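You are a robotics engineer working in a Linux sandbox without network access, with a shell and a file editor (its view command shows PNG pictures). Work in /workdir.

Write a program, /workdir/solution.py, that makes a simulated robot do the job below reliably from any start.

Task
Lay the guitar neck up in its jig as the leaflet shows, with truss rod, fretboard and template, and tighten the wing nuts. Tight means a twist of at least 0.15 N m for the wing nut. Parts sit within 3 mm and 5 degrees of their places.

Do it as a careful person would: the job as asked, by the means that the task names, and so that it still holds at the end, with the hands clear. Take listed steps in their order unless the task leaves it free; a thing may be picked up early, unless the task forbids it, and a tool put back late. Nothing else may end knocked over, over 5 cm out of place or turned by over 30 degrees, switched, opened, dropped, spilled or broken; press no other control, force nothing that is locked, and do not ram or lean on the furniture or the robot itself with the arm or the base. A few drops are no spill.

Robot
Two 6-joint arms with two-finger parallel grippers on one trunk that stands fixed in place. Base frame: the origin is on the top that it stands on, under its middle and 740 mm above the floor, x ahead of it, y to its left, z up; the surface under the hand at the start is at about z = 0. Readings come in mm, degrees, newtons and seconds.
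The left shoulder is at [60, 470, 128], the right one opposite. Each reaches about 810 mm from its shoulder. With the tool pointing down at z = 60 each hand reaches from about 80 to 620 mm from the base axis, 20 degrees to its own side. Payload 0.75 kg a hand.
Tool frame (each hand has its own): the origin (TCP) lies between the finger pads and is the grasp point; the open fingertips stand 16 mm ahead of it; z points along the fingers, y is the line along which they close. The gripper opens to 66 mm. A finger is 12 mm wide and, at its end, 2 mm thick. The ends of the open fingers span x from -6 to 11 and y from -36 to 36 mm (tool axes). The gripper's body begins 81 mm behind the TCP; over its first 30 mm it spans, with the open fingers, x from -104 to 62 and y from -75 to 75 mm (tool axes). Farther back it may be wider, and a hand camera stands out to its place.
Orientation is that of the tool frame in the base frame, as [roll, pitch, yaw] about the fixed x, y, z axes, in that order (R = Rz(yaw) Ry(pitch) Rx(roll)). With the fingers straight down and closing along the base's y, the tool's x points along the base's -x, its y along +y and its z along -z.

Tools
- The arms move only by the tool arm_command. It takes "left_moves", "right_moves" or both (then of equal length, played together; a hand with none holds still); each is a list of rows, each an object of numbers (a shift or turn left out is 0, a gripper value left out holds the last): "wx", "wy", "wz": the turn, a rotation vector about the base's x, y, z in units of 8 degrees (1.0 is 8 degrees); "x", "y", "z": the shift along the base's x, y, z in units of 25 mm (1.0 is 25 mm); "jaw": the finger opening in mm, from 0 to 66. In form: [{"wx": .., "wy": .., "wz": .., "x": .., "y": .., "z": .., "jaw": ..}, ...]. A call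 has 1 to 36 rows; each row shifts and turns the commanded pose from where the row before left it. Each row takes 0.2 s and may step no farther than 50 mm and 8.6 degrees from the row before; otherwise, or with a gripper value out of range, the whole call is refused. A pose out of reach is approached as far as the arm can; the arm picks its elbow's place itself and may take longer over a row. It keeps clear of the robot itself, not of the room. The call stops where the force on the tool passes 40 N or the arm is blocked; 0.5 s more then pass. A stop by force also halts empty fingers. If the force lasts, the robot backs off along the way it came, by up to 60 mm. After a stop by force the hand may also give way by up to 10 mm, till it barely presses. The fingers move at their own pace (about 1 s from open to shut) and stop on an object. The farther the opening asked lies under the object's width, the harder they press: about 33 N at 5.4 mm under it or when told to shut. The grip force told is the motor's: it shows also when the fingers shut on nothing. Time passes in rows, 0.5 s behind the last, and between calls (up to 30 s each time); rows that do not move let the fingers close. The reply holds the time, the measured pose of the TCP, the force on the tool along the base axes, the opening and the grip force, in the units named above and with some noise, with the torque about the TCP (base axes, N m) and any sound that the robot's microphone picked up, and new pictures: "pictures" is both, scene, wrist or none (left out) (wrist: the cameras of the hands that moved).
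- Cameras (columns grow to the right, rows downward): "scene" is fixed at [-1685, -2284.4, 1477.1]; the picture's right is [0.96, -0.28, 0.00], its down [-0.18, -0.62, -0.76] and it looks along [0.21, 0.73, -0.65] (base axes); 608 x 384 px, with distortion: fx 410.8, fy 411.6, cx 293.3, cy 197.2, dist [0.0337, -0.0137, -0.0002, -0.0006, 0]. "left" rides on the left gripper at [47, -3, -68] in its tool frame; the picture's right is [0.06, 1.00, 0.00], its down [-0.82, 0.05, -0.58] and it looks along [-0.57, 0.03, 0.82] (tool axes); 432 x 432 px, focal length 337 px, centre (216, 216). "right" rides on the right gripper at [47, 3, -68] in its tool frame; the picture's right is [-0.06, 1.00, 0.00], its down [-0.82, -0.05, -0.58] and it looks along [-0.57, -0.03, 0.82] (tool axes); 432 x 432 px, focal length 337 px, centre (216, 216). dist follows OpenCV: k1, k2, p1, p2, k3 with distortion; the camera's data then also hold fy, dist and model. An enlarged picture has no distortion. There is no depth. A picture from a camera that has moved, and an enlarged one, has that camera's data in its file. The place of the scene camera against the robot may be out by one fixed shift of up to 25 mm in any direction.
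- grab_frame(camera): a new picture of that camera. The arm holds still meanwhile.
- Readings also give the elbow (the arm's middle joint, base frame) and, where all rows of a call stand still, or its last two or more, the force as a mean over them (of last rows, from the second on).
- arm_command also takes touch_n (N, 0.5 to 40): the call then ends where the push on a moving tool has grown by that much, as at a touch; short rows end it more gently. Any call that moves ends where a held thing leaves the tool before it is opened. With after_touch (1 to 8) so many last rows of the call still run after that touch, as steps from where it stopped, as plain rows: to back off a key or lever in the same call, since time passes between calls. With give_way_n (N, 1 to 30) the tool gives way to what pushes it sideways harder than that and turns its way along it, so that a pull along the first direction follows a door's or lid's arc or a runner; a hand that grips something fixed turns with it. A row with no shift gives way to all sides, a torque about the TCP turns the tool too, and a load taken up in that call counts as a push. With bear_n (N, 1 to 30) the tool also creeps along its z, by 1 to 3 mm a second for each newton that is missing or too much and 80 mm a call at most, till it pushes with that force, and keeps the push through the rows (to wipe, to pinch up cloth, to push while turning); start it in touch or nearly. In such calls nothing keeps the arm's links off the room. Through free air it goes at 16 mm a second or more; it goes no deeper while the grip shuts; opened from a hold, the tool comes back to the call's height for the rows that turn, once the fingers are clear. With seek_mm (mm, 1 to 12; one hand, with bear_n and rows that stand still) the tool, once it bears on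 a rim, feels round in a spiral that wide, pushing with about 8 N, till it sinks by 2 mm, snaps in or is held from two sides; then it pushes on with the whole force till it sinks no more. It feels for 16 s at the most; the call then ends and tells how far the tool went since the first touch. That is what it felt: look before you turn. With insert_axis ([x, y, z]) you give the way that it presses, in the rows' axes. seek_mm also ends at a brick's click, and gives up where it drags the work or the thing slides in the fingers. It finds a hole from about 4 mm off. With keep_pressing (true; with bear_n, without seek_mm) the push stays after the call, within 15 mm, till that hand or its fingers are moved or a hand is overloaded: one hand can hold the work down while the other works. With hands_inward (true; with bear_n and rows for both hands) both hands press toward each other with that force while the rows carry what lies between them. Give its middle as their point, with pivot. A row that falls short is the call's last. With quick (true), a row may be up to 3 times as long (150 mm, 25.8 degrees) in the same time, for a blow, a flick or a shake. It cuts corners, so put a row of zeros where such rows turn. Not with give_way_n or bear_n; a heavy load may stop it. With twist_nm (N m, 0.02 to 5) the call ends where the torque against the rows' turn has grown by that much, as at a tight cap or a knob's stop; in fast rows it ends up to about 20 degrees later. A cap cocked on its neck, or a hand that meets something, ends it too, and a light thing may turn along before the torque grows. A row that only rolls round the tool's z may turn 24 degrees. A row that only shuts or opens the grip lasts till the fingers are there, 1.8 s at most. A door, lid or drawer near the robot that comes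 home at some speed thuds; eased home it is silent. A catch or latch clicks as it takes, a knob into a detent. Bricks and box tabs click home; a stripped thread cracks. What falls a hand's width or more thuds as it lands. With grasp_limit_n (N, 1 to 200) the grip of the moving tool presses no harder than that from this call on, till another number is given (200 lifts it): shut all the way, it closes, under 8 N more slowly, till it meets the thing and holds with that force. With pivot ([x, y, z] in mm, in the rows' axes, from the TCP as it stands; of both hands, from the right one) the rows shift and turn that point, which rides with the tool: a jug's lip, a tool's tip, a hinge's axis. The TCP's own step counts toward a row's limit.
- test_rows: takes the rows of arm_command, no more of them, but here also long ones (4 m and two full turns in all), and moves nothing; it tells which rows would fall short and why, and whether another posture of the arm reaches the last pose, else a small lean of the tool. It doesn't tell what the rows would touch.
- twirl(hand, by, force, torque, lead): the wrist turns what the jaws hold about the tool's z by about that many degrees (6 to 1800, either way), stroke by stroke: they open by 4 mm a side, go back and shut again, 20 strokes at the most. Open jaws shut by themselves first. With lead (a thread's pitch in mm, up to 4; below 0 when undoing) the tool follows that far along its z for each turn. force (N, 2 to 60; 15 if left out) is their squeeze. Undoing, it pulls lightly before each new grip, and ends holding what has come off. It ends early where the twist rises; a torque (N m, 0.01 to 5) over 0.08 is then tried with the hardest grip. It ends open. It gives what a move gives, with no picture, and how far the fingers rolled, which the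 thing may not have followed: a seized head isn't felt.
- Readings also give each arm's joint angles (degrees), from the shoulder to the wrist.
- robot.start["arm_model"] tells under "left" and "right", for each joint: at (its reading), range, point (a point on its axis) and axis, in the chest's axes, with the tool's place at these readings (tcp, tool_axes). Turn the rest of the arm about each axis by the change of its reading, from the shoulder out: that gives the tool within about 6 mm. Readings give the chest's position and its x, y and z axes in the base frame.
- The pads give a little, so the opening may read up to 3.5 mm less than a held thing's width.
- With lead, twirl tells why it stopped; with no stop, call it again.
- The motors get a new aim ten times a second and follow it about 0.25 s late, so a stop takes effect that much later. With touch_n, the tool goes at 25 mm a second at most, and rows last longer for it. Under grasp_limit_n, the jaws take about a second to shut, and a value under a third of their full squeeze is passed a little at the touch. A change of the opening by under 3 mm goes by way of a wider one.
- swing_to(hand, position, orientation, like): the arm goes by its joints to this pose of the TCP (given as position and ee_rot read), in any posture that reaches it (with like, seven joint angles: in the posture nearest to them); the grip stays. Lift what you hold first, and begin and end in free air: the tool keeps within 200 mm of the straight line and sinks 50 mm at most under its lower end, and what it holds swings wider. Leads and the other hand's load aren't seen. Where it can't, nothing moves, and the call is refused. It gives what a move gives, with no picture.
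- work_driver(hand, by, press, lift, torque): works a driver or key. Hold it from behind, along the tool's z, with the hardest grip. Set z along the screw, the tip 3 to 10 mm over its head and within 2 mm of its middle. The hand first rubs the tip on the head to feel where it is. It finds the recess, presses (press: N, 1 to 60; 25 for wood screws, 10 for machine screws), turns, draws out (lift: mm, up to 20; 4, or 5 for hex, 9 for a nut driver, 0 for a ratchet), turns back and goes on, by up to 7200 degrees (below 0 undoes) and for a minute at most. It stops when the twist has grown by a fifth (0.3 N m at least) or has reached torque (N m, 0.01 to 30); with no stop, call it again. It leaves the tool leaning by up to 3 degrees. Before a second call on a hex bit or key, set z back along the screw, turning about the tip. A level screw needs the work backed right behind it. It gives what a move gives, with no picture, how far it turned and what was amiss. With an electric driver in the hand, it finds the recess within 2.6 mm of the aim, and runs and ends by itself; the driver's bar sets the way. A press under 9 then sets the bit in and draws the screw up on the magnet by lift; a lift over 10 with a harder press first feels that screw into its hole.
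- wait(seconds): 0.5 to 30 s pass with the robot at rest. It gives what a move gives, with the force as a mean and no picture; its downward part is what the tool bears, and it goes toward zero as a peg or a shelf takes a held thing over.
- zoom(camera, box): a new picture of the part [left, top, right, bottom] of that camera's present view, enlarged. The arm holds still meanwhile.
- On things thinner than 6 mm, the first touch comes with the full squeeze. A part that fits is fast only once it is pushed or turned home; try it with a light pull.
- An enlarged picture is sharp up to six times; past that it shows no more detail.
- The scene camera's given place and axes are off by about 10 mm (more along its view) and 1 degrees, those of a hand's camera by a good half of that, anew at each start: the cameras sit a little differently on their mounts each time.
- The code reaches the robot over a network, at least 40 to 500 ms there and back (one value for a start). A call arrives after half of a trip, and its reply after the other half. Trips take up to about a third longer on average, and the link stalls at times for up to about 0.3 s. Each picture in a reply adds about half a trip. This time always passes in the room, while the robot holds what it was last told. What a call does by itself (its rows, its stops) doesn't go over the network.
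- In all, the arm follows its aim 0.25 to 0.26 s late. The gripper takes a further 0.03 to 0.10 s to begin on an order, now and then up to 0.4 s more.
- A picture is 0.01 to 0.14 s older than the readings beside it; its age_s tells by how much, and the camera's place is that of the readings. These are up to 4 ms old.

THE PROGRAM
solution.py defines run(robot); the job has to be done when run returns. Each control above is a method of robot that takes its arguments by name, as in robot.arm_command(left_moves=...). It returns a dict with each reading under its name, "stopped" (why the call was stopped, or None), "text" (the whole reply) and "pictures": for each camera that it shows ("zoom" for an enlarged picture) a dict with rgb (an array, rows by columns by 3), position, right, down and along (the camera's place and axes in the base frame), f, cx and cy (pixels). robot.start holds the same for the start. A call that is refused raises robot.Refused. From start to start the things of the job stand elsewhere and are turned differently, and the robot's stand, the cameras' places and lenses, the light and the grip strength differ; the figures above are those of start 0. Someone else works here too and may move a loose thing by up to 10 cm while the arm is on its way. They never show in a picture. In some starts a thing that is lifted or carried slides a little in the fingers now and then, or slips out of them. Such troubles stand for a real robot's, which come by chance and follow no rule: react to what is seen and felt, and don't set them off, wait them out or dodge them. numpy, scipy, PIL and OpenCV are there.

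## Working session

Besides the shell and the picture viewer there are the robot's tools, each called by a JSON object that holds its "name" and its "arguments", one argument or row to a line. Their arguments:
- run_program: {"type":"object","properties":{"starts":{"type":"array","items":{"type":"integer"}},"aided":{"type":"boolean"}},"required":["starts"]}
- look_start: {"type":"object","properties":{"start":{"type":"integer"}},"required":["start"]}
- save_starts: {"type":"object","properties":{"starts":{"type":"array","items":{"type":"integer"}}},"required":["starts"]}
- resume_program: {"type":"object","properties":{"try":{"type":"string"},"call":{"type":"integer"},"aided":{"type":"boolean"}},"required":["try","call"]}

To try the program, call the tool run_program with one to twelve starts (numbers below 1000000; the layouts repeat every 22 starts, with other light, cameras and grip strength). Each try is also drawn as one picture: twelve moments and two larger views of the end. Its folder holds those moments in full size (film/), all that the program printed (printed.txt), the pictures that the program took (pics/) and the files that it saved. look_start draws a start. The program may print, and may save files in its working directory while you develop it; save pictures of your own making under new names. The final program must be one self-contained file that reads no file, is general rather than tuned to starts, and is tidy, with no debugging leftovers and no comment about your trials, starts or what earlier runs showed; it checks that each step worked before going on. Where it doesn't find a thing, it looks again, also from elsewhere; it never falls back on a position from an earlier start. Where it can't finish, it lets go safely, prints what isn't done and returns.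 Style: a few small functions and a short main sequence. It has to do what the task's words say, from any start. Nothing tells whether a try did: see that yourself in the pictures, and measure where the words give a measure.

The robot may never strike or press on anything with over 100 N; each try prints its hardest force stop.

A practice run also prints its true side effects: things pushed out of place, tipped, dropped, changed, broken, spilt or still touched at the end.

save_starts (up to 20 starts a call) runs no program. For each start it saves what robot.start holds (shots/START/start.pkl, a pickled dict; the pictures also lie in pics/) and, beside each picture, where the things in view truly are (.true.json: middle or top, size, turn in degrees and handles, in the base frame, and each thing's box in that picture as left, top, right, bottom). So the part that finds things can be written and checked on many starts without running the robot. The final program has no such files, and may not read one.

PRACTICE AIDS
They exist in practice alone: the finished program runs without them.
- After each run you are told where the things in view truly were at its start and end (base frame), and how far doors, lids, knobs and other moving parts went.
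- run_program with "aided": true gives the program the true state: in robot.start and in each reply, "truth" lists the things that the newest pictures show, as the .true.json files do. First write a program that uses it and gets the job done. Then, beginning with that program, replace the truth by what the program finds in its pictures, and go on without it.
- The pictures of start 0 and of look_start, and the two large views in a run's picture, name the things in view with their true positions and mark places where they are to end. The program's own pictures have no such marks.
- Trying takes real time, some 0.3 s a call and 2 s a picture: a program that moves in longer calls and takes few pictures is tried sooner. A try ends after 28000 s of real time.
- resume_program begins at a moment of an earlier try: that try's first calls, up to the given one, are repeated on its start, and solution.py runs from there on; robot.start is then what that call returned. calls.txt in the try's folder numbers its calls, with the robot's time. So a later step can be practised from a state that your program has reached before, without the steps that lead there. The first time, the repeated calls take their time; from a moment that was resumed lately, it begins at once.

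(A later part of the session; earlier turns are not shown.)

```bash
cd /workdir && cat src/e_arm.py
```

```text
# ---------------------------------------------------------------- moving an arm

REACH = 600                                           # shoulder to wrist, with the elbow still a little bent
CLEAR = 150                                           # at this height a hand and its load clear all on the bench
RUN_UP = np.array([1.2, 2.2, 1.8, 1.5, -1.5, 2])      # degrees of travel that take up the friction of each joint
LAG = np.array([-.28, .25, .05, -.18, .15, -.27])     # usual degrees from aim to reading after such a run-up
BACKLASH = np.array([.55, 1.1, 1.3, .35, -.4, .5])    # how much more a joint trails when it goes the other way
FINGER_TIP, BODY = 16.5, np.array(list(product((-104, -20, 62), (-75, 0, 75), [-81])))
MAST = np.linspace([0, 0, 0], [0, 0, 400], 21)
SLIDE = spread([8, 1, 6], [1.5, 6, 1.5])              # how far a part may slide in the fingers, in the tool's axes
FREE_VIEW = 22                                        # degrees from the tool's z at which the fingers hide least


def row_between(start, end):
    twist = twist_to(end, start)
    return dict(zip(('x', 'y', 'z', 'wx', 'wy', 'wz'), np.r_[twist[:3] / 25, np.degrees(twist[3:]) / 8].tolist()))


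def gripper_corners(opening):
    """The tips and roots of the fingers and the gripper's body, in the tool's frame."""
    tips, roots = (product(xs, (-opening / 2 - thick, opening / 2 + thick), [z])
                   for xs, thick, z in (((-2.5, 6.5), 2, FINGER_TIP), ((-22, 30), 32, -41)))
    return np.array([*tips, *roots, *BODY])


class Arm:
    """An arm with its gripper and camera. It takes true poses; aim holds the joint angles told to the motors."""

    def __init__(self, robot, world, hand):
        self.robot, self.world, self.hand, self.chain = robot, world, hand, world.chains[hand]
        self.shoulder, self.aim, self.lag = self.chain.points[1], self.chain.home, LAG
        self.bench, self.hold, self.adrift = None, None, True
        self.clockwise = np.sign(self.chain.axes[5] @ self.chain.tool[:3, 2])
        self.gaps = [np.eye(6, 7) * np.c_[[.3, .3, .3, .1, .1, .1]]]
        self.read(robot.start)
        self.note_gap(robot.start['pictures'][hand])

    @property
    def tool(self):
        return self.world[self.hand]

    @property
    def roll(self):
        """The wrist's turn, clockwise as seen from behind the fingers."""
        return self.world.joints[self.hand][5] * self.clockwise

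    @property
    def give(self):
        """By how many mm something holds the tool above its aim."""
        return (self.chain.forward(self.world.joints[self.hand] - self.lag)[0] - self.chain.forward(self.aim)[0])[2, 3]

    @property
    def is_up(self):
        return self.tool[2, 3] > CLEAR - 18

    @property
    def load(self):
        return next((part for part in self.world.parts() if self.world.parent[part] == self.hand), None)

    @property
    def holds(self):
        width = self.hold.width
        return max(width - 6, width / 3) < self.opening < min(width + 5, width * 1.3)

    def read(self, reply):
        self.reading = pose(reply[f'{self.hand}_position'], rot('xyz', reply[f'{self.hand}_ee_rot']))
        joints = np.array(reply[f'{self.hand}_joint angles'])[JOINTS]
        self.world.follow(self.hand, self.chain.inverse(self.reading, joints)[0])
        self.opening, self.push = reply[f'{self.hand}_width'], reply[f'{self.hand}_wrist_force'][2]
        self.stopped = reply.get('stopped') or ('out of reach' if 'out of reach' in reply.get('text', '') else None)

    def arrive(self, reply, aim=None):
        """Takes the reply to a move. Tells whether the move got to its aim."""
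        self.read(reply)
        self.aim = aim
        if self.stopped or aim is None:
            self.aim, self.adrift = self.world.joints[self.hand] - self.lag, True
        if self.load and not self.holds:
            raise Slipped('slips from the fingers')
        return not self.stopped

    def wrist(self, T):
        return apply(T, [0, 0, -200]) - self.shoulder

    def joints_for(self, T, seed=None):
        """The aim for a pose; at the very end of its reach the tool leans a little."""
        stretch = norm(self.wrist(T))
        axis = np.cross(T[:3, 2], self.wrist(T) / stretch)
        T = moved(T, np.r_[0, 0, 0, axis / (axis @ axis + 1e-6) * max(0, stretch - REACH) / 200])
        return self.chain.inverse(T, seed)[0] - self.world.offsets(self.hand) - self.lag

    def strain(self, T, opening=66, wound=False):
        """How awkward a pose is; infinite where it is out of reach or meets the arm's base, the mast or the bench.
        A wound wrist is ready for a long clockwise turn."""
        stretch, corners = norm(self.wrist(T)), apply(T, gripper_corners(opening))
        mast = apply(inv(T), MAST)
        room = np.r_[norm(corners[:, :2] - self.shoulder[:2], axis=1) - np.where(corners[:, 2] < 108, 108, 72),
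                     norm(corners[:, :2], axis=1).min() - 60, corners[-len(BODY):, 2].min() - 6,
                     norm(mast - np.clip(mast, BODY.min(0) - [0, 0, 30], BODY.max(0)), axis=1).min() - 32]
        if stretch > REACH + 5 or room.min() < 0:
            return np.inf
        roll = (self.chain.guess(T)[5] + 180) % 360 - 180
        winding = abs(roll + 130 * self.clockwise) if wound else max(0, abs(roll) - 110)
        return np.interp(stretch, [520, 590, 605], [0, 2, 8]) + np.maximum(0, 20 - room).sum() / 2.5 + winding / 20

    def reaches(self, T, opening=66):
        q, miss = self.chain.inverse(T)
        return self.strain(T, opening) < np.inf and miss < .1 and abs(q[5]) < 163 and 15 < q[4] < 120

    def clears_base(self, T, opening):
        """Asks the robot whether the hand, at that opening, can come down to a pose close by the arm's own base."""
        inward = self.shoulder[:2] - T[:2, 3]
        if norm(inward) > 170:
            return True
        if abs(self.opening - opening) > 2:
            self.set_jaw(opening)
        T = flat(*2 * inward / norm(inward), 0) @ T
        over, *down = (self.joints_for(X) for X in (self.overhead(T), raised(T, 14), T))
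        rows = self.rows([*np.linspace(self.aim, over, 8)[1:], down[0] - RUN_UP, *down])
        return 'fall short' not in self.robot.test_rows(**rows)['text']

    def overhead(self, T):
        """The pose lifted clear of the bench, and drawn toward the shoulder if it would be out of reach."""
        T = raised(T, max(0, CLEAR - T[2, 3]))
        wrist = self.wrist(T)
        return flat(*wrist[:2] * min(0, np.sqrt((REACH - 4) ** 2 - wrist[2] ** 2) / norm(wrist[:2]) - 1), 0) @ T

    def rows_to(self, start, end, step, turn):
        """How many rows lie between two aims, at that many mm and degrees a row."""
        twist = twist_to(self.chain.forward(end)[0], self.chain.forward(start)[0])
        return max(norm(twist[:3]) / step, np.degrees(norm(twist[3:])) / turn) + 1e-6

    def rows(self, aims, jaw=None):
        poses = [self.chain.forward(q)[0] for q in [self.aim, *aims]]
        rows = [row_between(*pair) for pair in zip(poses, poses[1:])]
        if jaw is not None:
            rows[0]['jaw'] = jaw
        return {f'{self.hand}_moves': rows}

    def send(self, aims, jaw=None, **options):
        """Plays a row for each aim, or more where one would be too long. Tells whether all of them ran."""
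        turn = 24 if options.get('quick') else 8.4
        aims = np.vstack([np.linspace(a, b, 2 + int(max(self.rows_to(a, b, 48, turn), abs(b - a)[5] / 24)))[1:]
                          for a, b in zip([self.aim, *aims], aims)])
        return all(self.arrive(self.robot.arm_command(**self.rows(batch, jaw), **options), batch[-1])
                   for batch in np.array_split(aims, -(-len(aims) // 36)))

    def glide(self, path, step=45, turn=8, **options):
        """Eases along a path of aims, by at most step mm and turn degrees a row."""
        path = np.vstack([self.aim] + [np.linspace(a, b, 2 + int(abs(b - a).max() / 3))[1:]
                                       for a, b in zip([self.aim, *path], path)])
        length = np.cumsum([0] + [self.rows_to(a, b, step, turn) for a, b in zip(path, path[1:])])
        count = np.arange(1, int(length[-1] + 1.7) + 2)
        marks = np.cumsum(np.minimum(np.minimum(count, count[::-1]), 2.5))
        marks *= length[-1] / marks[-1]
        return self.send(np.transpose([np.interp(marks, length, joint) for joint in path.T]), **options)

    def straight(self, start, end, seed):
        """Aims along the straight line between two poses, with each joint's backlash taken up."""
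        twist, aims = twist_to(end, start), [seed]
        for share in np.linspace(0, 1, 2 + int(norm(twist[:3]) / 20)):
            aims.append(self.joints_for(moved(start, twist * share), aims[-1]))
        against = np.clip(.5 - 2.5 * np.gradient(aims[1:], axis=0) * np.sign(RUN_UP), 0, 1)
        return list(aims[1:] - BACKLASH * against)

    def shift(self, T, **options):
        return self.glide(self.straight(self.tool, T, self.aim), **options)

    def lift(self, height):
        return self.shift(raised(self.tool, height), step=12)

    def nudged(self, distance, way=(0, 0, -1)):
        return self.chain.inverse(pose(np.multiply(way, distance)) @ self.chain.forward(self.aim)[0], self.aim)[0]

    def lower(self, depth, step=5):
        """Lowers the aim, wherever the tool is; what stops the tool is pressed the harder."""
        return self.glide([self.nudged(bit) for bit in np.linspace(0, depth, 2 + int(abs(depth) / 10))[1:]], step=step)

    def bear_down(self, gap):
        """Lowers the tool by about gap, till something bears it. Tells whether something does."""
        for depth in (gap + 3, 3, 3):
            if not self.lower(depth) or self.give > 2:
                return True
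        return False

    def seek(self):
        """Bears down and feels round till the held part sinks in as far as it goes."""
        rows = {f'{self.hand}_moves': [{'z': 0}] * 2}
        self.arrive(self.robot.arm_command(**rows, bear_n=6, seek_mm=4, insert_axis=[0, 0, -1]))

    def swing(self, T):
        """Goes quickly to a pose in free air."""
        q = self.joints_for(T)
        aim = self.chain.forward(q)[0]
        angles = Rotation.from_matrix(aim[:3, :3]).as_euler('xyz', degrees=True)
        try:
            reply = self.robot.swing_to(hand=self.hand, position=aim[:3, 3].tolist(), orientation=angles.tolist(),
                                        like=np.insert(q, 2, 0).tolist())
        except self.robot.Refused:
            return self.glide([q])
        self.adrift = False
        return self.arrive(reply, q)

    def rise(self):
        return self.is_up or self.shift(self.overhead(self.tool))

    def travel(self, T):
        """Up, over and down to a pose."""
        return self.rise() and self.swing(self.overhead(T)) and (T[2, 3] > CLEAR - 1 or self.shift(T))

    def settle(self, T, tolerance, radius=0, tries=4):
        """Comes to a pose by the same run-up again and again, till all within radius of the tool is about that near."""
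        if self.adrift:
            self.swing(self.tool)
        for attempt in range(tries):
            q = self.joints_for(T, self.aim)
            if not self.send([q - RUN_UP * share for share in (1, 1, .66, .33, 0)]):
                return False
            change = (self.world.joints[self.hand] - q - self.lag) * max(.3, 1 / (1 + attempt / 2))
            self.lag = np.clip(self.lag + change, LAG - 1.5, LAG + 1.5)
            miss = twist_to(T, self.tool)
            if np.hypot(norm(miss[:2]), miss[5] * radius) < tolerance * (1 + (attempt / 9) ** 2):
                break
        return True

    def set_jaw(self, opening):
        """A stop by force halts the fingers too; then they are told once more."""
        return self.send([self.aim] * 2, jaw=opening) or self.send([self.aim] * 2, jaw=opening)

    def viewpoint(self, point, distance, slant=4, avoid=None):
        """A pose from which the camera sees a point past the arm's base, if it can at that slant, with the tool well
        away from avoid."""
        outward = (point - self.shoulder)[:2]
        yaw, ways = np.degrees(np.arctan2(*outward[::-1])), product(range(4, 65, 6), range(-120, 121, 30), (0, 50, 100))
        for slant, swerve, back in sorted(ways, key=lambda way: abs(way[0] - slant) + abs(way[1]) / 2 + way[2] / 3):
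            turn = rot('yz', [FREE_VIEW - slant, yaw + swerve]) @ DOWN[:3, :3]
            sight, nearest = turn @ rot('y', -FREE_VIEW)[:, 2], point - turn @ given_mount(self.hand)[:3, 3]
            T = pose(nearest - sight * max(distance + back, (nearest[2] - CLEAR) / sight[2]), turn)
            gaps = norm(np.linspace(outward, outward - 220 * sight[:2], 12), axis=1)
            is_free = gaps.min() > min(90, gaps[0] - 5) and (avoid is None or norm(T[:2, 3] - avoid[:2]) > 260)
            if is_free and self.reaches(T):
                return T

    def park(self):
        spot = flat(270, 400 * SIDE[self.hand], 220) @ DOWN
        if norm(self.tool[:3, 3] - spot[:3, 3]) > 30:
            self.travel(spot)

    def note_gap(self, data):
        """Notes how a picture's place differs from what the readings make of it, and gives the picture's data back.
        The gap is made up of a shift in the base frame and one on the gripper."""
        gap = data['position'] - (self.reading @ given_mount(self.hand))[:3, 3]
        self.gaps.append(np.c_[np.eye(3), self.reading[:3, :3], gap])
        return data

    def shoot(self, point=None, radius=0):
        """A picture's data; with a radius, an enlarged picture of what lies that near the point."""
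        if not radius:
            return self.note_gap(self.robot.grab_frame(camera=self.hand)['pictures'][self.hand])
        whole = self.robot.start['pictures'][self.hand]
        seen, size = apply(inv(self.world[self.hand, 'camera']), point), len(whole['rgb'])
        half = int(np.clip(radius * whole['f'] / seen[2], size / 12, size / 2))
        centre = np.int32(np.clip(seen[:2] / seen[2] * whole['f'] + size / 2, half, size - half))
        return self.robot.zoom(camera=self.hand, box=np.r_[centre - half, centre + half].tolist())['pictures']['zoom']

    def develop(self, data):
        """The picture, with the joint angles at which it was taken."""
        gaps = np.vstack(self.gaps)
        shifts = np.linalg.lstsq(gaps[:, :6], gaps[:, 6], rcond=None)[0]
        axes = Rotation.from_matrix(np.transpose([data['right'], data['down'], data['along']])).as_matrix()
        tool = pose(data['position'] - shifts[:3], axes) @ inv(given_mount(self.hand)) @ pose(-shifts[3:])
        joints = self.chain.inverse(tool, self.world.joints[self.hand])[0]
        return Picture(data, self.hand, joints, self.opening, self.bench)

    def look(self, point=None, radius=0):
        return self.develop(self.shoot(point, radius))

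    def inspect(self, part, doubt, zoom=0):
        """Looks at a part that may have moved by about doubt; if it does not match well, allows for much more.
        Tells whether it shows."""
        world = self.world
        picture = self.look(world[part][:3, 3], zoom)
        if kind_of(part) == 'nut':
            return world.see_nut(picture, part, doubt)
        world.loosen(part, doubt)
        before, share = world.snapshot(), world.see(picture)[part] or 0
        if share < SURE + .15:
            after = world.snapshot()
            world.restore(before)
            world.loosen(part, SLIDE if world.parent[part] in SIDE else 4 * doubt)
            if (world.see(picture)[part] or 0) > max(SURE, share + .2):
                return True
            world.restore(after)
        return share > GOOD
```

```bash
cd /workdir && cat src/i_nuts.py src/j_main.py
```

```text
# ---------------------------------------------------------------- screwing the nuts down

CLAMP_HEIGHT = JIG_TOP + NECK_THICK + BOARD_THICK
NUT_DOWN, THREAD_TOP, PITCH = CLAMP_HEIGHT + BAR_THICK, STUD_TOP - 6.5, 1
STROKE_END = 155            # the wrist's roll at which each stroke ends
SNUG, TIGHT = .2, .3        # N m


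def rolled(arm, aim, roll):
    return np.r_[aim[:5], roll * arm.clockwise]


def nut_grip(world, nut):
    """The tool's pose on the hub of a nut that sits on its stud, with the fingertips well clear of the bar."""
    height = world.value[nut][2, 3]
    return raised(world[nut], max(2.5, NUT_DOWN + 5 - height)) @ DOWN @ flat(0, 0, -FINGER_TIP)


def turn_nut(world, arm, nut, torque, step=24):
    """Shuts the fingers and turns the nut clockwise, pressing it on while it is high. Tells whether the twist rose."""
    start, press = arm.roll, 3 * (world.value[nut][2, 3] > THREAD_TOP - 1.5)
    end = rolled(arm, arm.nudged(press), STROKE_END)
    aims = np.linspace(arm.aim, end, 2 + int((STROKE_END - start) / step))
    if press:
        aims[1:, :5] = end[:5]
    arm.send(aims[:36], jaw=0, quick=True, twist_nm=torque)
    angle = arm.roll - start
    world.value[nut] = world.value[nut] @ flat(0, 0, -angle / 360 * PITCH, -angle)
    return 'torque' in (arm.stopped or '')


def wind_back(world, arm, nut):
    """Opens the fingers, turns the wrist back clear of the wings and comes down round the hub again."""
    if arm.adrift:
        arm.set_jaw(54)
        arm.lift(20)
    q = arm.joints_for(nut_grip(world, nut), arm.aim)
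    q = rolled(arm, q, (q[5] * arm.clockwise + 160) % 180 - 160)
    arm.send([arm.aim, rolled(arm, q - RUN_UP, arm.roll), q - RUN_UP], jaw=54, quick=True)
    tool = nut_grip(world, nut)
    arm.settle(min((tool, tool @ flat(0, 0, 0, 180)), key=lambda T: abs(yaw_of(inv(arm.tool) @ T))), 1.5, tries=3)


def sits_on_stud(world, arm, nut):
    """Looks how high a nut sits on its stud and how it is turned, if need be from higher up and from other sides."""
    if arm.opening < 50:
        arm.set_jaw(54)
    for look, roll in enumerate(arm.roll - np.copysign([0, 60, 120], arm.roll)):
        if look:
            over = arm.joints_for(raised(nut_grip(world, nut), 30), arm.aim)
            arm.glide([rolled(arm, over, arm.roll), rolled(arm, over, roll)], step=12)
        if arm.inspect(nut, spread([.1, .1, 2], [.05, .05, 1]), zoom=50):
            return True
    return False


def screw_down(world, arm, nut, gap):
    """Turns a nut stroke by stroke till it should be gap over the bar. Tells whether the twist rose before that."""
    for _ in range(30):
        if world.value[nut][2, 3] <= NUT_DOWN + gap:
            break
        wind_back(world, arm, nut)
        if turn_nut(world, arm, nut, SNUG):
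            return True
        if not arm.holds:
            break
    return False


def start_nut(world, arms, nut, seat):
    """Puts a nut on its stud and runs it down till it nearly touches the bar, by the count of its turns unless a look
    belies that. Gives the arm that did it."""
    way, seat = pick_for(world, arms, nut, seat)
    lower_into(world, arms, way, nut, seat)
    arm, yaw = way.arm, yaw_of(inv(world['jig'] @ seat.pose) @ world[nut])
    world.put(nut, seat.pose @ flat(0, 0, 0, yaw), spread([.2, .2, .5], [.3, .3, 2]), 'jig')
    if arm.holds:
        turn_nut(world, arm, nut, SNUG)
    else:
        expect(sits_on_stud(world, arm, nut), 'slips from the fingers')
    for _ in range(5):
        screw_down(world, arm, nut, 1.5)
        counted = world.value[nut][2, 3]
        expect(sits_on_stud(world, arm, nut), 'falls off its stud')
        if abs(world.value[nut][2, 3] - counted) < 3:
            world.value[nut][2, 3] = counted
        if world.value[nut][2, 3] < NUT_DOWN + 2:
            break
    let_go(world, arm)
    return arm


def tighten(world, arms, arm, nut):
    """Tightens a nut. Tells whether it lies on the bar and a slow turn from a fresh grip has met the twist."""
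    clear_the_way(arms, arm)
    arm.hold, tight = HOLDS['nut'][0], False
    arm.travel(min((raised(nut_grip(world, nut), 30) @ flat(0, 0, 0, spin) for spin in (0, 180)), key=arm.strain))
    for _ in range(5):
        if sits_on_stud(world, arm, nut) and screw_down(world, arm, nut, -3) and sits_on_stud(world, arm, nut):
            wind_back(world, arm, nut)
            resists = turn_nut(world, arm, nut, TIGHT, step=2) and arm.holds
            if tight := resists and sits_on_stud(world, arm, nut) and world.value[nut][2, 3] < NUT_DOWN + 3:
                break
    let_go(world, arm)
    return tight
# ---------------------------------------------------------------- the job

ANY_WAY = range(0, 360, 30)
NECK_SEAT = Seat('jig', flat(NECK_X, 0, JIG_TOP), 10)
ROD_SEAT = Seat('neck', flat(-94.2, 0, NECK_THICK - 9.8), 9.8, fall=5.8, near=3.2)
PIN_SEATS = [Seat('neck', flat(x, y, NECK_THICK - 10.5), 10.5, ANY_WAY) for x, y in PIN_HOLES]
BOARD_SEAT = Seat('neck', flat(BOARD_X, 0, NECK_THICK), 16, near=5)
TEMPLATE_SEAT = Seat('neck', flat(TEMPLATE_X, 0, HEAD_THICK), 10, near=4, blind=True)
BAR_SEATS = [Seat('jig', flat(x, 0, CLAMP_HEIGHT), STUD_TOP - CLAMP_HEIGHT, [0, 180]) for x, _ in STUDS[::2]]
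NUT_SEATS = [Seat('jig', flat(x, y, THREAD_TOP), STUD_TOP - THREAD_TOP, ANY_WAY, near=4) for x, y in STUDS]


def in_turn(world, arms, parts, seats):
    """Pairs each seat with the nearest of the like parts that are left, if can be one that a single arm can bring."""
    parts = list(parts)
    for seat in seats:
        place = world[seat.base] @ seat.pose
        targets = [place @ flat(0, 0, 0, spin) for spin in seat.spins]
        parts.sort(key=lambda part: (plan(world, arms, part, targets, part in NUTS) is None,
                                     norm(world[part][:2, 3] - place[:2, 3])))
        yield parts.pop(0), seat


def fit_each(world, arms, pairs):
    for part, seat in pairs:
        persist(fit_in, world, arms, part, seat)


def fit_nuts(world, arms):
    """Runs all four nuts down before it tightens any, the highest first, so that the bars stay level."""
    started = {nut: persist(start_nut, world, arms, nut, seat) for nut, seat in in_turn(world, arms, NUTS, NUT_SEATS)}
    order = sorted(started, key=lambda nut: -world.value[nut][2, 3])
    if loose := [nut for nut in order if not tighten(world, arms, started[nut], nut)]:
        raise Trouble(f'not tight: {", ".join(loose)}')


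STEPS = {
    'finding the parts': find_all,
    'neck': lambda world, arms: persist(fit_in, world, arms, 'neck', NECK_SEAT),
    'truss rod': lambda world, arms: persist(fit_rod, world, arms, 'rod', ROD_SEAT),
    'pins': lambda world, arms: fit_each(world, arms, zip(PINS, PIN_SEATS)),
    'fretboard': lambda world, arms: persist(fit_in, world, arms, 'board', BOARD_SEAT),
    'template': lambda world, arms: persist(fit_in, world, arms, 'template', TEMPLATE_SEAT),
    'clamp bars': lambda world, arms: fit_each(world, arms, in_turn(world, arms, BARS, BAR_SEATS)),
    'wing nuts': fit_nuts}


def run(robot):
    chains = {hand: Chain(robot.start, hand) for hand in SIDE}
    world = World(chains, {hand: chains[hand].home for hand in SIDE})
    arms, left_to_do = [Arm(robot, world, hand) for hand in SIDE], list(STEPS)
    try:
        for name, step in STEPS.items():
            step(world, arms)
            left_to_do.remove(name)
    except Exception as trouble:        # whatever stops the job, the hands still have to let go
        print(f'Stopped: {trouble}. Not done: {", ".join(left_to_do)}.')
    for arm in arms:
        free_hand(world, arm)
        arm.park()
```

```bash
cd /workdir && cat src/g_take.py src/h_place.py
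```

```text
# ---------------------------------------------------------------- taking a part

LEAFLET = 210       # the hands keep from going farther than this past the jig, where the leaflet leans
# Where the fingertips go on a part, how far they may slide or be skewed, and the part's width and top there.
Hold = namedtuple('Hold', 'x y height yaw slide skew width opening top')
HOLDS = dict(
    neck=[Hold(26, 0, 3, 0, 0, 0, 51.3, 66, NECK_THICK)], rod=[Hold(0, 0, 4.5, 0, 0, 0, 5.8, 24, 9)],
    board=[Hold(0, 0, .8, 0, 0, 0, 49.5, 66, BOARD_THICK)], template=[Hold(0, 1.5, .8, 4, 0, 0, 54, 66, BOARD_THICK)],
    bar=[Hold(0, 0, 4, 90, 16, 0, 24, 42, BAR_THICK)], pin=[Hold(0, 0, 17, 0, 0, 0, 6, 24, PIN_LENGTH)],
    nut=[Hold(0, 0, 0, 0, 0, 20, 14.2, 28, 18), Hold(0, 0, 10, 90, 0, 5, 34, 44, 18),
         Hold(13, 0, 10, 0, 0, 0, 3.5, 15, 18), Hold(-13, 0, 10, 0, 0, 0, 3.5, 15, 18)])
FALLEN_HOLDS = dict(nut=Hold(0, -2.5, 0, 90, 0, 0, 33, 46, 16), pin=Hold(0, -2.5, 0, 90, 0, 0, 6, 24, 6),
                    rod=Hold(0, 0, 1.5, 0, 20, 0, 9, 20, 12), bar=Hold(0, 0, 13, 90, 16, 0, 16, 32, 24))
Plan = namedtuple('Plan', 'arm hold grip leaning target')


def has_fallen(world, part):
    return tilt_of(rest_of(part, world[part])) > 0


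def grips(world, part, upright):
    """Ways to hold a part: cost, the hold, the tool's pose against the part, and that pose leaning to reach farther.
    A rod that lies on its side on its rests may be held by its edges, so that it can be rolled upright."""
    kind, rest = kind_of(part), rest_of(part, world[part])
    holds, spins, tilts, leans, rolls = HOLDS[kind], (0, 180), range(-30, 31, 10), [0], [0]
    if has_fallen(world, part):
        holds, tilts = [] if upright else [FALLEN_HOLDS[kind]], tilts if RADIUS[kind] else range(-45, 46, 5)
        if kind == 'rod' and abs(footing(part, world[part])[2, 3] - REST_TOP) < 6:
            rolls = (0, -35, 35)
    elif upright:
        holds, tilts = holds[:1], [0]
    elif kind == 'pin':
        spins = range(0, 360, 30)
    elif kind == 'nut':
        tilts = range(-40, 41, 10)
    if kind == 'bar' or holds is HOLDS['nut']:
        leans = (0, -6, 6, -12, 12)
    for rank, hold in enumerate(holds):
        slides, skews = np.unique(np.linspace(-hold.slide, hold.slide, 5)), {-hold.skew, 0, hold.skew}
        steep = (-20, 20, -28, 28) * (hold in HOLDS['nut'][2:])
        for slide, skew, spin, tilt, lean, roll in product(slides, skews, spins, tilts, (*leans, *steep), rolls):
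            place = flat(hold.x, hold.y, hold.height + abs(tilt) / 18, hold.yaw) @ flat(slide, 0, 0, spin + skew)
            place = place @ pose([0, 0, 3], rot('x', roll))
            tool, leaning = (place @ pose([0, 0, 0], rot('xy', [angle, tilt])) @ DOWN @ flat(-1, 0, 3 - FINGER_TIP)
                             for angle in (0, lean))
            cost = 8 * min(rank, 2) + abs(slide) / 10 + abs(skew) / 5 + abs(tilt) / 5 + abs(lean) / 1.5
            yield cost, hold, inv(rest) @ tool, inv(rest) @ raised(leaning, abs(lean) / 5 * (hold.height < 10))


def crowding(way, tool, others, picking=True):
    """How near the open gripper comes to the edges of other parts; infinite if it cannot get there. When it picks,
    none of them may lie between the fingers either."""
    points = apply(inv(tool), others[others[:, 2] > apply(tool, [0, 0, FINGER_TIP])[2] + 1])
    gripper = finger_shape(way.hold.opening)
    gripper.solid(BODY[:, :2], -111, -81)
    if picking:
        gripper.solid(rectangle(2, 0, 9, way.hold.opening), 0, FINGER_TIP)
    gap = min((points @ planes[:, :3].T + planes[:, 3]).max(1).min(initial=5) for planes in gripper.solids)
    arm, opening = way.arm, way.hold.opening
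    return 3 * (5 - gap) if gap > 1.5 and arm.reaches(tool, opening) and arm.clears_base(tool, opening) else np.inf


def picks(world, arms, part, upright):
    """The ways to pick a part up, with their costs, cheapest first. Ways that have failed cost more."""
    ways, source, leaflet = [], world[part], world['jig'][0, 3] + LEAFLET
    for arm, (cost, hold, grip, leaning) in product(arms, grips(world, part, upright)):
        tool = source @ leaning
        cost += max(arm.strain(raised(tool, height), hold.opening) for height in (0, 45))
        cost += max(0, (apply(tool, BODY) @ [1, 0, -.36]).max() - leaflet) / 15
        cost += 10 * sum((abs(twist_to(tool, miss)) < spread(10, 8)).all() for miss in world.misses)
        ways.append((cost, Plan(arm, hold, grip, leaning, None)))
    return sorted(ways, key=lambda option: option[0])


def plan(world, arms, part, targets, upright=False):
    """The easiest way for one arm to bring a part to one of the targets, or None."""
    best, least, others = None, np.inf, world.edges(part)
    for cost, way in picks(world, arms, part, upright):
        if cost >= least:
            break
        cost += crowding(way, world[part] @ way.leaning, others)
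        for target in targets if cost < least else []:
            tool = target @ way.grip
            total = cost + way.arm.strain(raised(tool, 12 if upright else 30), wound=upright)
            total += 70 * (1 - target[2, 2] ** 2)
            if total < least and (total := total + crowding(way, tool, others, False)) < least:
                best, least = way._replace(target=target), total
    for arm in arms:
        if arm.opening < 60:
            arm.set_jaw(66)
    return best


def container(world, part):
    return 'block' if world.parent[part] == 'block' else part


def is_there(world, arm, part, shift, turn):
    """Looks whether a part lies about where it should, and learns just where."""
    part = container(world, part)
    return arm.inspect(part, spread([shift, shift, .1], [.05, .05, turn]), zoom=70 * (RADIUS[kind_of(part)] == 0))


def make_sure(world, way, part, shift, turn):
    """Looks for a part that is about to be picked. If it does not show, the next try had better come another way."""
    if not is_there(world, way.arm, part, shift, turn):
        world.misses.append(world[part] @ way.leaning)
        raise Mishap('is not where it was')


def let_go(world, arm):
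    """Opens the fingers and draws the hand up and away, a finger that lies under the part first back."""
    if arm.load:
        world.attach(arm.load, None)
    arm.set_jaw(max(arm.hold.opening if arm.hold else 66, min(round(arm.opening), 66)))
    if abs(arm.tool[2, 1]) > .3:
        arm.shift(arm.tool @ flat(0, 0, -25), step=12)
    arm.lift(45)
    arm.shift(arm.overhead(arm.tool), jaw=66)


def close_in(world, way, part):
    """Brings the open fingers down round a part. Where they go right down to the bench, its touch tells their height,
    and a look whether the part lies between them."""
    arm, hold = way.arm, way.hold
    for _ in range(3):
        tool, floor = world[part] @ way.leaning, footing(part, world[part])[2, 3]
        if not arm.settle(raised(tool, hold.top - hold.height + 5), .8, min(RADIUS[kind_of(part)], 60)):
            return False
        if hold.height:
            arm.lower(arm.tool[2, 3] - tool[2, 3] - .4)
            return True
        touches = arm.bear_down(arm.tool[2, 3] - tool[2, 3])
        gap = apply(arm.tool, gripper_corners(arm.opening))[:, 2].min() - floor
        if touches and gap < 6 and floor < 3:
            world.assume(arm.hand, None, raised(arm.tool, -gap - floor), spread([99, 99, .3], 99))
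        if arm.give > 2.5 or arm.push > 15:
            arm.lower(1.5 * (arm.push < 15) - arm.give)
        if is_there(world, arm, part, 1, 1) and gap < 6 and abs((inv(arm.tool) @ world[part] @ way.leaning)[0, 3]) < 2:
            return True
        arm.lift(hold.top + 5)
    return False


def off_the_bases(world, arms, part):
    """The shift that takes a part out from under the arms' shoulders."""
    outline = apply(world[part], SHAPES[kind_of(part)].edges[:, :3])[:, :2]
    nearest = min((point - arm.shoulder[:2] for arm in arms for point in outline), key=norm)
    return flat(*nearest * max(0, 128 / norm(nearest) - 1), 0)


def take(world, arms, way, part):
    """Grips a part and lifts it a little."""
    arm, kind = way.arm, kind_of(part)
    if way.hold.opening < 66:
        arm.set_jaw(way.hold.opening)
    arm.shift(raised(world[part] @ way.leaning, 40), jaw=way.hold.opening)
    make_sure(world, way, part, 1.5, 1)
    world.misses.append(world[part] @ way.leaning)
    if way.hold in HOLDS['pin'] and world[part][2, 3] < 3:
        on_bench = way._replace(hold=way.hold._replace(height=0), leaning=raised(way.leaning, -way.hold.height))
        if close_in(world, on_bench, part):
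            arm.lift(PIN_LENGTH + 10)
    expect(close_in(world, way, part), 'is hard to get at')
    aside, home = off_the_bases(world, arms, part), world[part]
    world.attach(part, arm.hand)
    with suppress(Slipped):
        arm.set_jaw(0)
    if not arm.holds:
        world.attach(part, 'block' if part in PINS and part not in world.homes else None)
        raise Mishap('cannot be gripped')
    world.misses.pop()
    world.homes.setdefault(part, []).append(aside @ home)
    shift, turn = dict(template=(1, 8), nut=(.4, 8)).get(kind, (.4, .4))
    world.loosen(part, spread([2 if kind == 'template' else .5, 4, .5], [8, 1.5, 4]))
    world.assume(part, arm.hand, inv(way.grip), spread([99, shift, 99], [.8, 99, turn]))
    if aside[:2, 3].any():
        arm.shift(raised(aside @ arm.tool, 12), step=12)
    arm.lift(45)


def fetch(world, arms, part, targets, upright=False):
    """Picks a part up so that it can be brought to one of the targets. Gives the plan, or None if there is none."""
    for _ in range(4):
        way, planned = plan(world, arms, part, targets, upright), world[part]
        if way is None:
            return None
        clear_the_way(arms, way.arm)
        way.arm.hold, tool = way.hold, planned @ way.leaning
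        way.arm.travel(way.arm.overhead(tool @ flat(0, 0, (CLEAR - tool[2, 3]) / tool[2, 2])))
        make_sure(world, way, part, 3, 2)
        has_room = crowding(way, world[part] @ way.leaning, world.edges(part)) < np.inf
        if has_room and (abs(twist_to(world[part], planned)) < spread(12, 12)).all():
            break
    take(world, arms, way, part)
    return way
# ---------------------------------------------------------------- putting a part in its place

# depth: from the first touch down to the place; fall: how far above it the fingers have to let go;
# near: by how much it may stop short of that; blind: whether the held part hides what it has to fit on
Seat = namedtuple('Seat', 'base pose depth spins fall near blind', defaults=([0], 0, 2, False))
# The neck's direction, and where its middle has to be then to pass the mast and the left arm's base.
TURNING = np.array([(-90, 240, 20), (-55, 220, 30), (-30, 190, 110), (0, 185, 190), (25, 195, 260), (37, 245, 305),
                    (45, 270, 295), (55, 290, 220), (90, 285, 140)])


def turning_path(arm, start, end):
    """Aims that carry the neck round, end for end."""
    aims, last, side = [arm.joints_for(start)], arm.joints_for(end), SIDE[arm.hand]
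    way = np.sign(yaw_of(arm.chain.forward((aims[0] + last) / 2)[0] @ inv(start)))
    for direction in np.linspace(-90, 90, 25) * way:
        T = flat(0, 0, 0, direction - 90 * way) @ end
        x, y = (np.interp(direction * side, TURNING[:, 0], column) for column in TURNING.T[1:])
        T[:2, 3] = x, y * side
        aims.append(arm.joints_for(T, aims[-1]))
    return aims + [last]


def holding(world, part, T):
    """The tool's pose that puts the held part at T."""
    return T @ inv(world.value[part])


def recheck(arm, part, shift, turn, zoom=0):
    """Looks how a part sits in the fingers."""
    return arm.inspect(part, spread([shift, shift / 4, shift], [turn / 3, turn, turn / 3]), zoom)


def bring(world, arm, part, T):
    """Carries the held part to a pose. A long part goes slowly and is kept level."""
    if RADIUS[kind_of(part)] < 100:
        return arm.travel(holding(world, part, T))
    recheck(arm, part, 1.5, 2)
    now = world[part]
    level = pose(now[:3, 3], rot('z', yaw_of(now) - yaw_of(T)) @ T[:3, :3])
    start, over = (arm.overhead(holding(world, part, X)) for X in (level, T))
    path = arm.straight(arm.tool, start, arm.aim)
    path += turning_path(arm, start, over) if now[:3, 0] @ T[:3, 0] < 0 else [arm.joints_for(over)]
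    if not arm.glide(path, step=25, turn=5):
        return False
    recheck(arm, part, 1.5, 2)
    return arm.shift(holding(world, part, T), step=25, turn=5)


def watch_end(world, arms, arm, part):
    """Brings the free hand's camera over the near end of a long part, or beside the tip of a pin.
    Gives that arm, if it gets there, and the part's point that it sees."""
    helper, radius = next(other for other in arms if other is not arm), RADIUS[kind_of(part)]
    end = min(([max(radius - 20, 0) * way, 0, 0] for way in (1, -1)),
              key=lambda end: norm(apply(world[part], end) - helper.shoulder))
    if radius > 100 or part in PINS:
        view = helper.viewpoint(apply(world[part], end), *(300, 4) if radius else (410, 58), avoid=arm.tool[:3, 3])
        if view is not None and helper.travel(view):
            world.see(helper.look(), [other for other in world.parts() if other != part and other not in NUTS])
            return helper, end
    return None, end


def insert(world, arm, part, seat, feel):
    """Lowers the held part into its seat bit by bit; with feel, it feels round where it stops short.
    Tells whether it is in."""
    def height():
        return (world[part] - world[seat.base] @ seat.pose)[2, 3] - seat.fall

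    aimed = height()
    while height() > 1.5:
        goal = max(min(height(), seat.depth - seat.fall + 1) - 6, -3)
        if not arm.lower(aimed - goal, step=3):
            return False
        aimed, reached = goal, height()
        if reached > goal + 4.5:
            if reached < seat.near or not feel:
                return reached < seat.near
            arm.seek()
            aimed = height()
            if aimed > reached - 1.5 or aimed < 3:
                return aimed < max(seat.near, 3)
    return True


def line_up(world, arms, arm, part, seat):
    """Brings the held part just over its seat."""
    radius = RADIUS[kind_of(part)]
    if seat.base == 'neck':
        world.loosen('neck', spread([.5, .5, .1], [.03, .02, .1]))
    recheck(arm, part, 1.5, 2)
    helper, end = watch_end(world, arms, arm, part)

    def come_over(gap, doubt, tolerance, tries):
        if helper and radius:
            world.loosen(part, spread([2.5, .2, doubt], [.1, .3, .1]))
            world.see(helper.look(apply(world[part], end), 80))
        elif helper:
            helper.inspect(part, spread([.3, .1, .3], [.1, 1, .1]), 60)
        T = raised(world[seat.base] @ seat.pose, seat.depth + gap)
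        return arm.settle(holding(world, part, T), tolerance, radius, tries)

    come_over(7, 1.5, 2, 5)
    recheck(arm, part, .3, .2)
    if part in BARS + NUTS:
        recheck(arm, part, .2, .2, zoom=32 + radius)
    return come_over(3, .5, .45, 16)


def is_seated(world, arm, part, seat):
    """Looks from the side whether a part lies in its seat."""
    kind, seen = kind_of(part), False
    corners, radius = SHAPES[kind].edges[:, :3], RADIUS[kind]
    world.put(part, seat.pose, spread([1, .6, 3], [1, .8, .2] if radius else 5), seat.base)
    for slant, distance in ((40, 170), (22, 200), (52, 230)):
        view = arm.viewpoint(world[part][:3, 3], distance + radius / 2, slant)
        if view is not None and arm.travel(view):
            seen |= arm.inspect(part, spread([.5, .3, 1], [.2, .2, .1]), zoom=60 * (radius == 0))
        if seen and abs(apply(world.value[part], corners) - apply(seat.pose, corners)).max() < 5:
            world.assume(part, seat.base, seat.pose, spread([1, 1, .2], [.2, .05, 1]))
            return True
    return False


def middle_spots(world, part):
    """Places for a part on the bench between the arms, as far as can be from the other things. A part that has
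    fallen over may be let go nearly upright, or else be laid down again the way it lies."""
    others, radius = world.edges(part)[:, :2], RADIUS[kind_of(part)]

    def room(spot):
        return norm(np.maximum(abs(others - spot) - [0, radius * (radius > 100)], 0), axis=1).min()

    x, y = max(product(range(170, 250, 15), range(-80, 81, 20)),
               key=lambda spot: min(room(spot), 95) - norm(np.subtract(spot, (225, 0))) / 6)
    spots = [flat(x, y, 0, yaw) for yaw in ((90, 270) if radius > 100 else range(0, 360, 30))]
    if not has_fallen(world, part):
        return spots
    beds = spots
    if part == 'rod':
        home = world.homes.get(part, [footing(part, world[part])])[0]
        beds = [home @ flat(0, 0, 0, 180 * (home[:3, 0] @ world[part][:3, 0] < 0))]
    return (spots + [spot @ way for spot in spots for way in LEANING[kind_of(part)]]
            + [bed @ rest_of(part, world[part]) for bed in beds])


def put_down(world, arm, part, place):
    """Lays the held part on the bench or on its rest."""
    expect(bring(world, arm, part, raised(place, 40)), 'cannot be set down')
    recheck(arm, part, 1.5, 2)
    arm.settle(holding(world, part, raised(place, 11)), 3)
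    arm.bear_down(world[part][2, 3] - place[2, 3])
    let_go(world, arm)
    rest = np.eye(4) if abs(place[2, 2]) > .72 else rest_of(part, place)
    lies, bed = world[part] @ inv(rest), place @ inv(rest)
    floor = bed[2, 3] * (tilt_of(bed) < 3)
    world.put(part, flat(*lies[:2, 3], floor, yaw_of(lies)) @ rest, spread([1, 1, .1 + floor / 8], [.03, .03, 1]))


def free_hand(world, arm):
    """Lays down what a hand still holds, a long part where it was taken from, and draws the hand clear."""
    if part := arm.load:
        with suppress(Slipped):
            arm.set_jaw(0)
        arm.hold = arm.hold._replace(width=max(arm.opening, 3))
        places = [home for home in world.homes[part] if RADIUS[kind_of(part)] > 100 and tilt_of(home) < 3]
        places += middle_spots(world, part)
        with suppress(Mishap):
            if arm.holds and arm.lift(45):
                put_down(world, arm, part, max(places, key=lambda place: arm.reaches(holding(world, part, place))))
    if arm.load or arm.opening < 60 or not arm.is_up:
        let_go(world, arm)


def persist(step, world, arms, part, seat):
    """Runs a step with a part till it works. After each mishap it frees the hands and finds the part again."""
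    for tries_left in reversed(range(7)):
        try:
            return step(world, arms, part, seat)
        except Mishap as mishap:
            if not tries_left:
                raise Trouble(f'{part} {mishap}') from None
            for arm in arms:
                free_hand(world, arm)
            find_again(world, arms, container(world, part))


def preview(world, arms, seat):
    """Looks at a seat with an empty hand, since the neck may have shifted between its stops."""
    if arm := go_look(arms, (world[seat.base] @ seat.pose)[:3, 3], 230):
        world.loosen('board', spread([.5, .3, 0], 0))
        arm.inspect(seat.base, spread([1, .7, .1], [.03, .02, .15]))


def pick_for(world, arms, part, seat):
    """Picks a part up for its seat, by way of the bench's middle if it has fallen over or no arm reaches both.
    Gives the plan, and the seat as the part is turned."""
    for _ in range(4):
        if seat.blind:
            preview(world, arms, seat)
        seats = [seat._replace(pose=seat.pose @ flat(0, 0, 0, spin)) for spin in seat.spins]
        targets = [world[seat.base] @ turned.pose for turned in seats]
        if not has_fallen(world, part) and (way := fetch(world, arms, part, targets, part in NUTS)):
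            return way, next(turned for turned, target in zip(seats, targets) if target is way.target)
        way = fetch(world, arms, part, middle_spots(world, part))
        expect(way, 'is out of reach')
        put_down(world, way.arm, part, way.target)
        expect(is_there(world, way.arm, part, 2, 3), 'does not stay where it is put')
    raise Mishap('is out of reach')


def lower_into(world, arms, way, part, seat):
    """Carries the held part to its seat and tries a few times to get it in. If it slips out just over the seat,
    it may have fallen in."""
    arm = way.arm
    try:
        expect(bring(world, arm, part, raised(world[seat.base] @ seat.pose, seat.depth + 25)), 'cannot be carried')
        for attempt in range(4):
            expect(RADIUS[kind_of(part)] < 100 or tilt_of(way.grip @ world.value[part]) < 7, 'tips in the fingers')
            feel = attempt % 2 and not seat.fall
            if line_up(world, arms, arm, part, seat) and insert(world, arm, part, seat, feel):
                return
            arm.lift(25)
        raise Mishap('does not go in')
    except Slipped:
        if (abs(world[part] - world[seat.base] @ seat.pose)[:3, 3] > [8, 8, seat.depth + 40]).any():
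            raise


def put_in(world, arms, part, seat):
    """Puts a part in its seat and lets go. Gives the arm that did it, and the seat as the part is turned."""
    way, seat = pick_for(world, arms, part, seat)
    lower_into(world, arms, way, part, seat)
    let_go(world, way.arm)
    return way.arm, seat


def fit_in(world, arms, part, seat):
    arm, seat = put_in(world, arms, part, seat)
    expect(is_seated(world, arm, part, seat), 'does not lie right')


def rub(world, arms, rod):
    """Presses the shut fingers on the rod and draws it a little toward the heel."""
    way = picks(world, arms, rod, False)[0][1]
    arm, tool = way.arm, raised(world[rod] @ way.grip, way.hold.top - way.hold.height)
    clear_the_way(arms, arm)
    arm.set_jaw(0)
    if arm.travel(raised(tool, 20)) and arm.settle(raised(tool, 8), .8) and arm.bear_down(8):
        arm.glide([arm.nudged(-20, world[rod][:3, 0])], step=2)
    arm.lift(45)
    arm.set_jaw(66)


def fit_rod(world, arms, rod, seat):
    """Drops the rod into its slot, unless it has fallen in already. Where an end catches on the rim, it rubs it in."""
    def lies_in():
        return is_seated(world, call_arm(arms, world[rod][:3, 3]), rod, seat)

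    if (abs(apply(inv(world[seat.base] @ seat.pose) @ world[rod], [(-200, 0, 4), (200, 0, 4)])[:, 1]) < 12).all():
        if lies_in():
            return
        find_again(world, arms, rod)
    put_in(world, arms, rod, seat)
    if not lies_in():
        _, aside, above = (world.value[rod] - seat.pose)[:3, 3]
        expect(abs(aside) < 2 < above, 'does not lie right')
        rub(world, arms, rod)
        expect(lies_in(), 'does not lie right')
```

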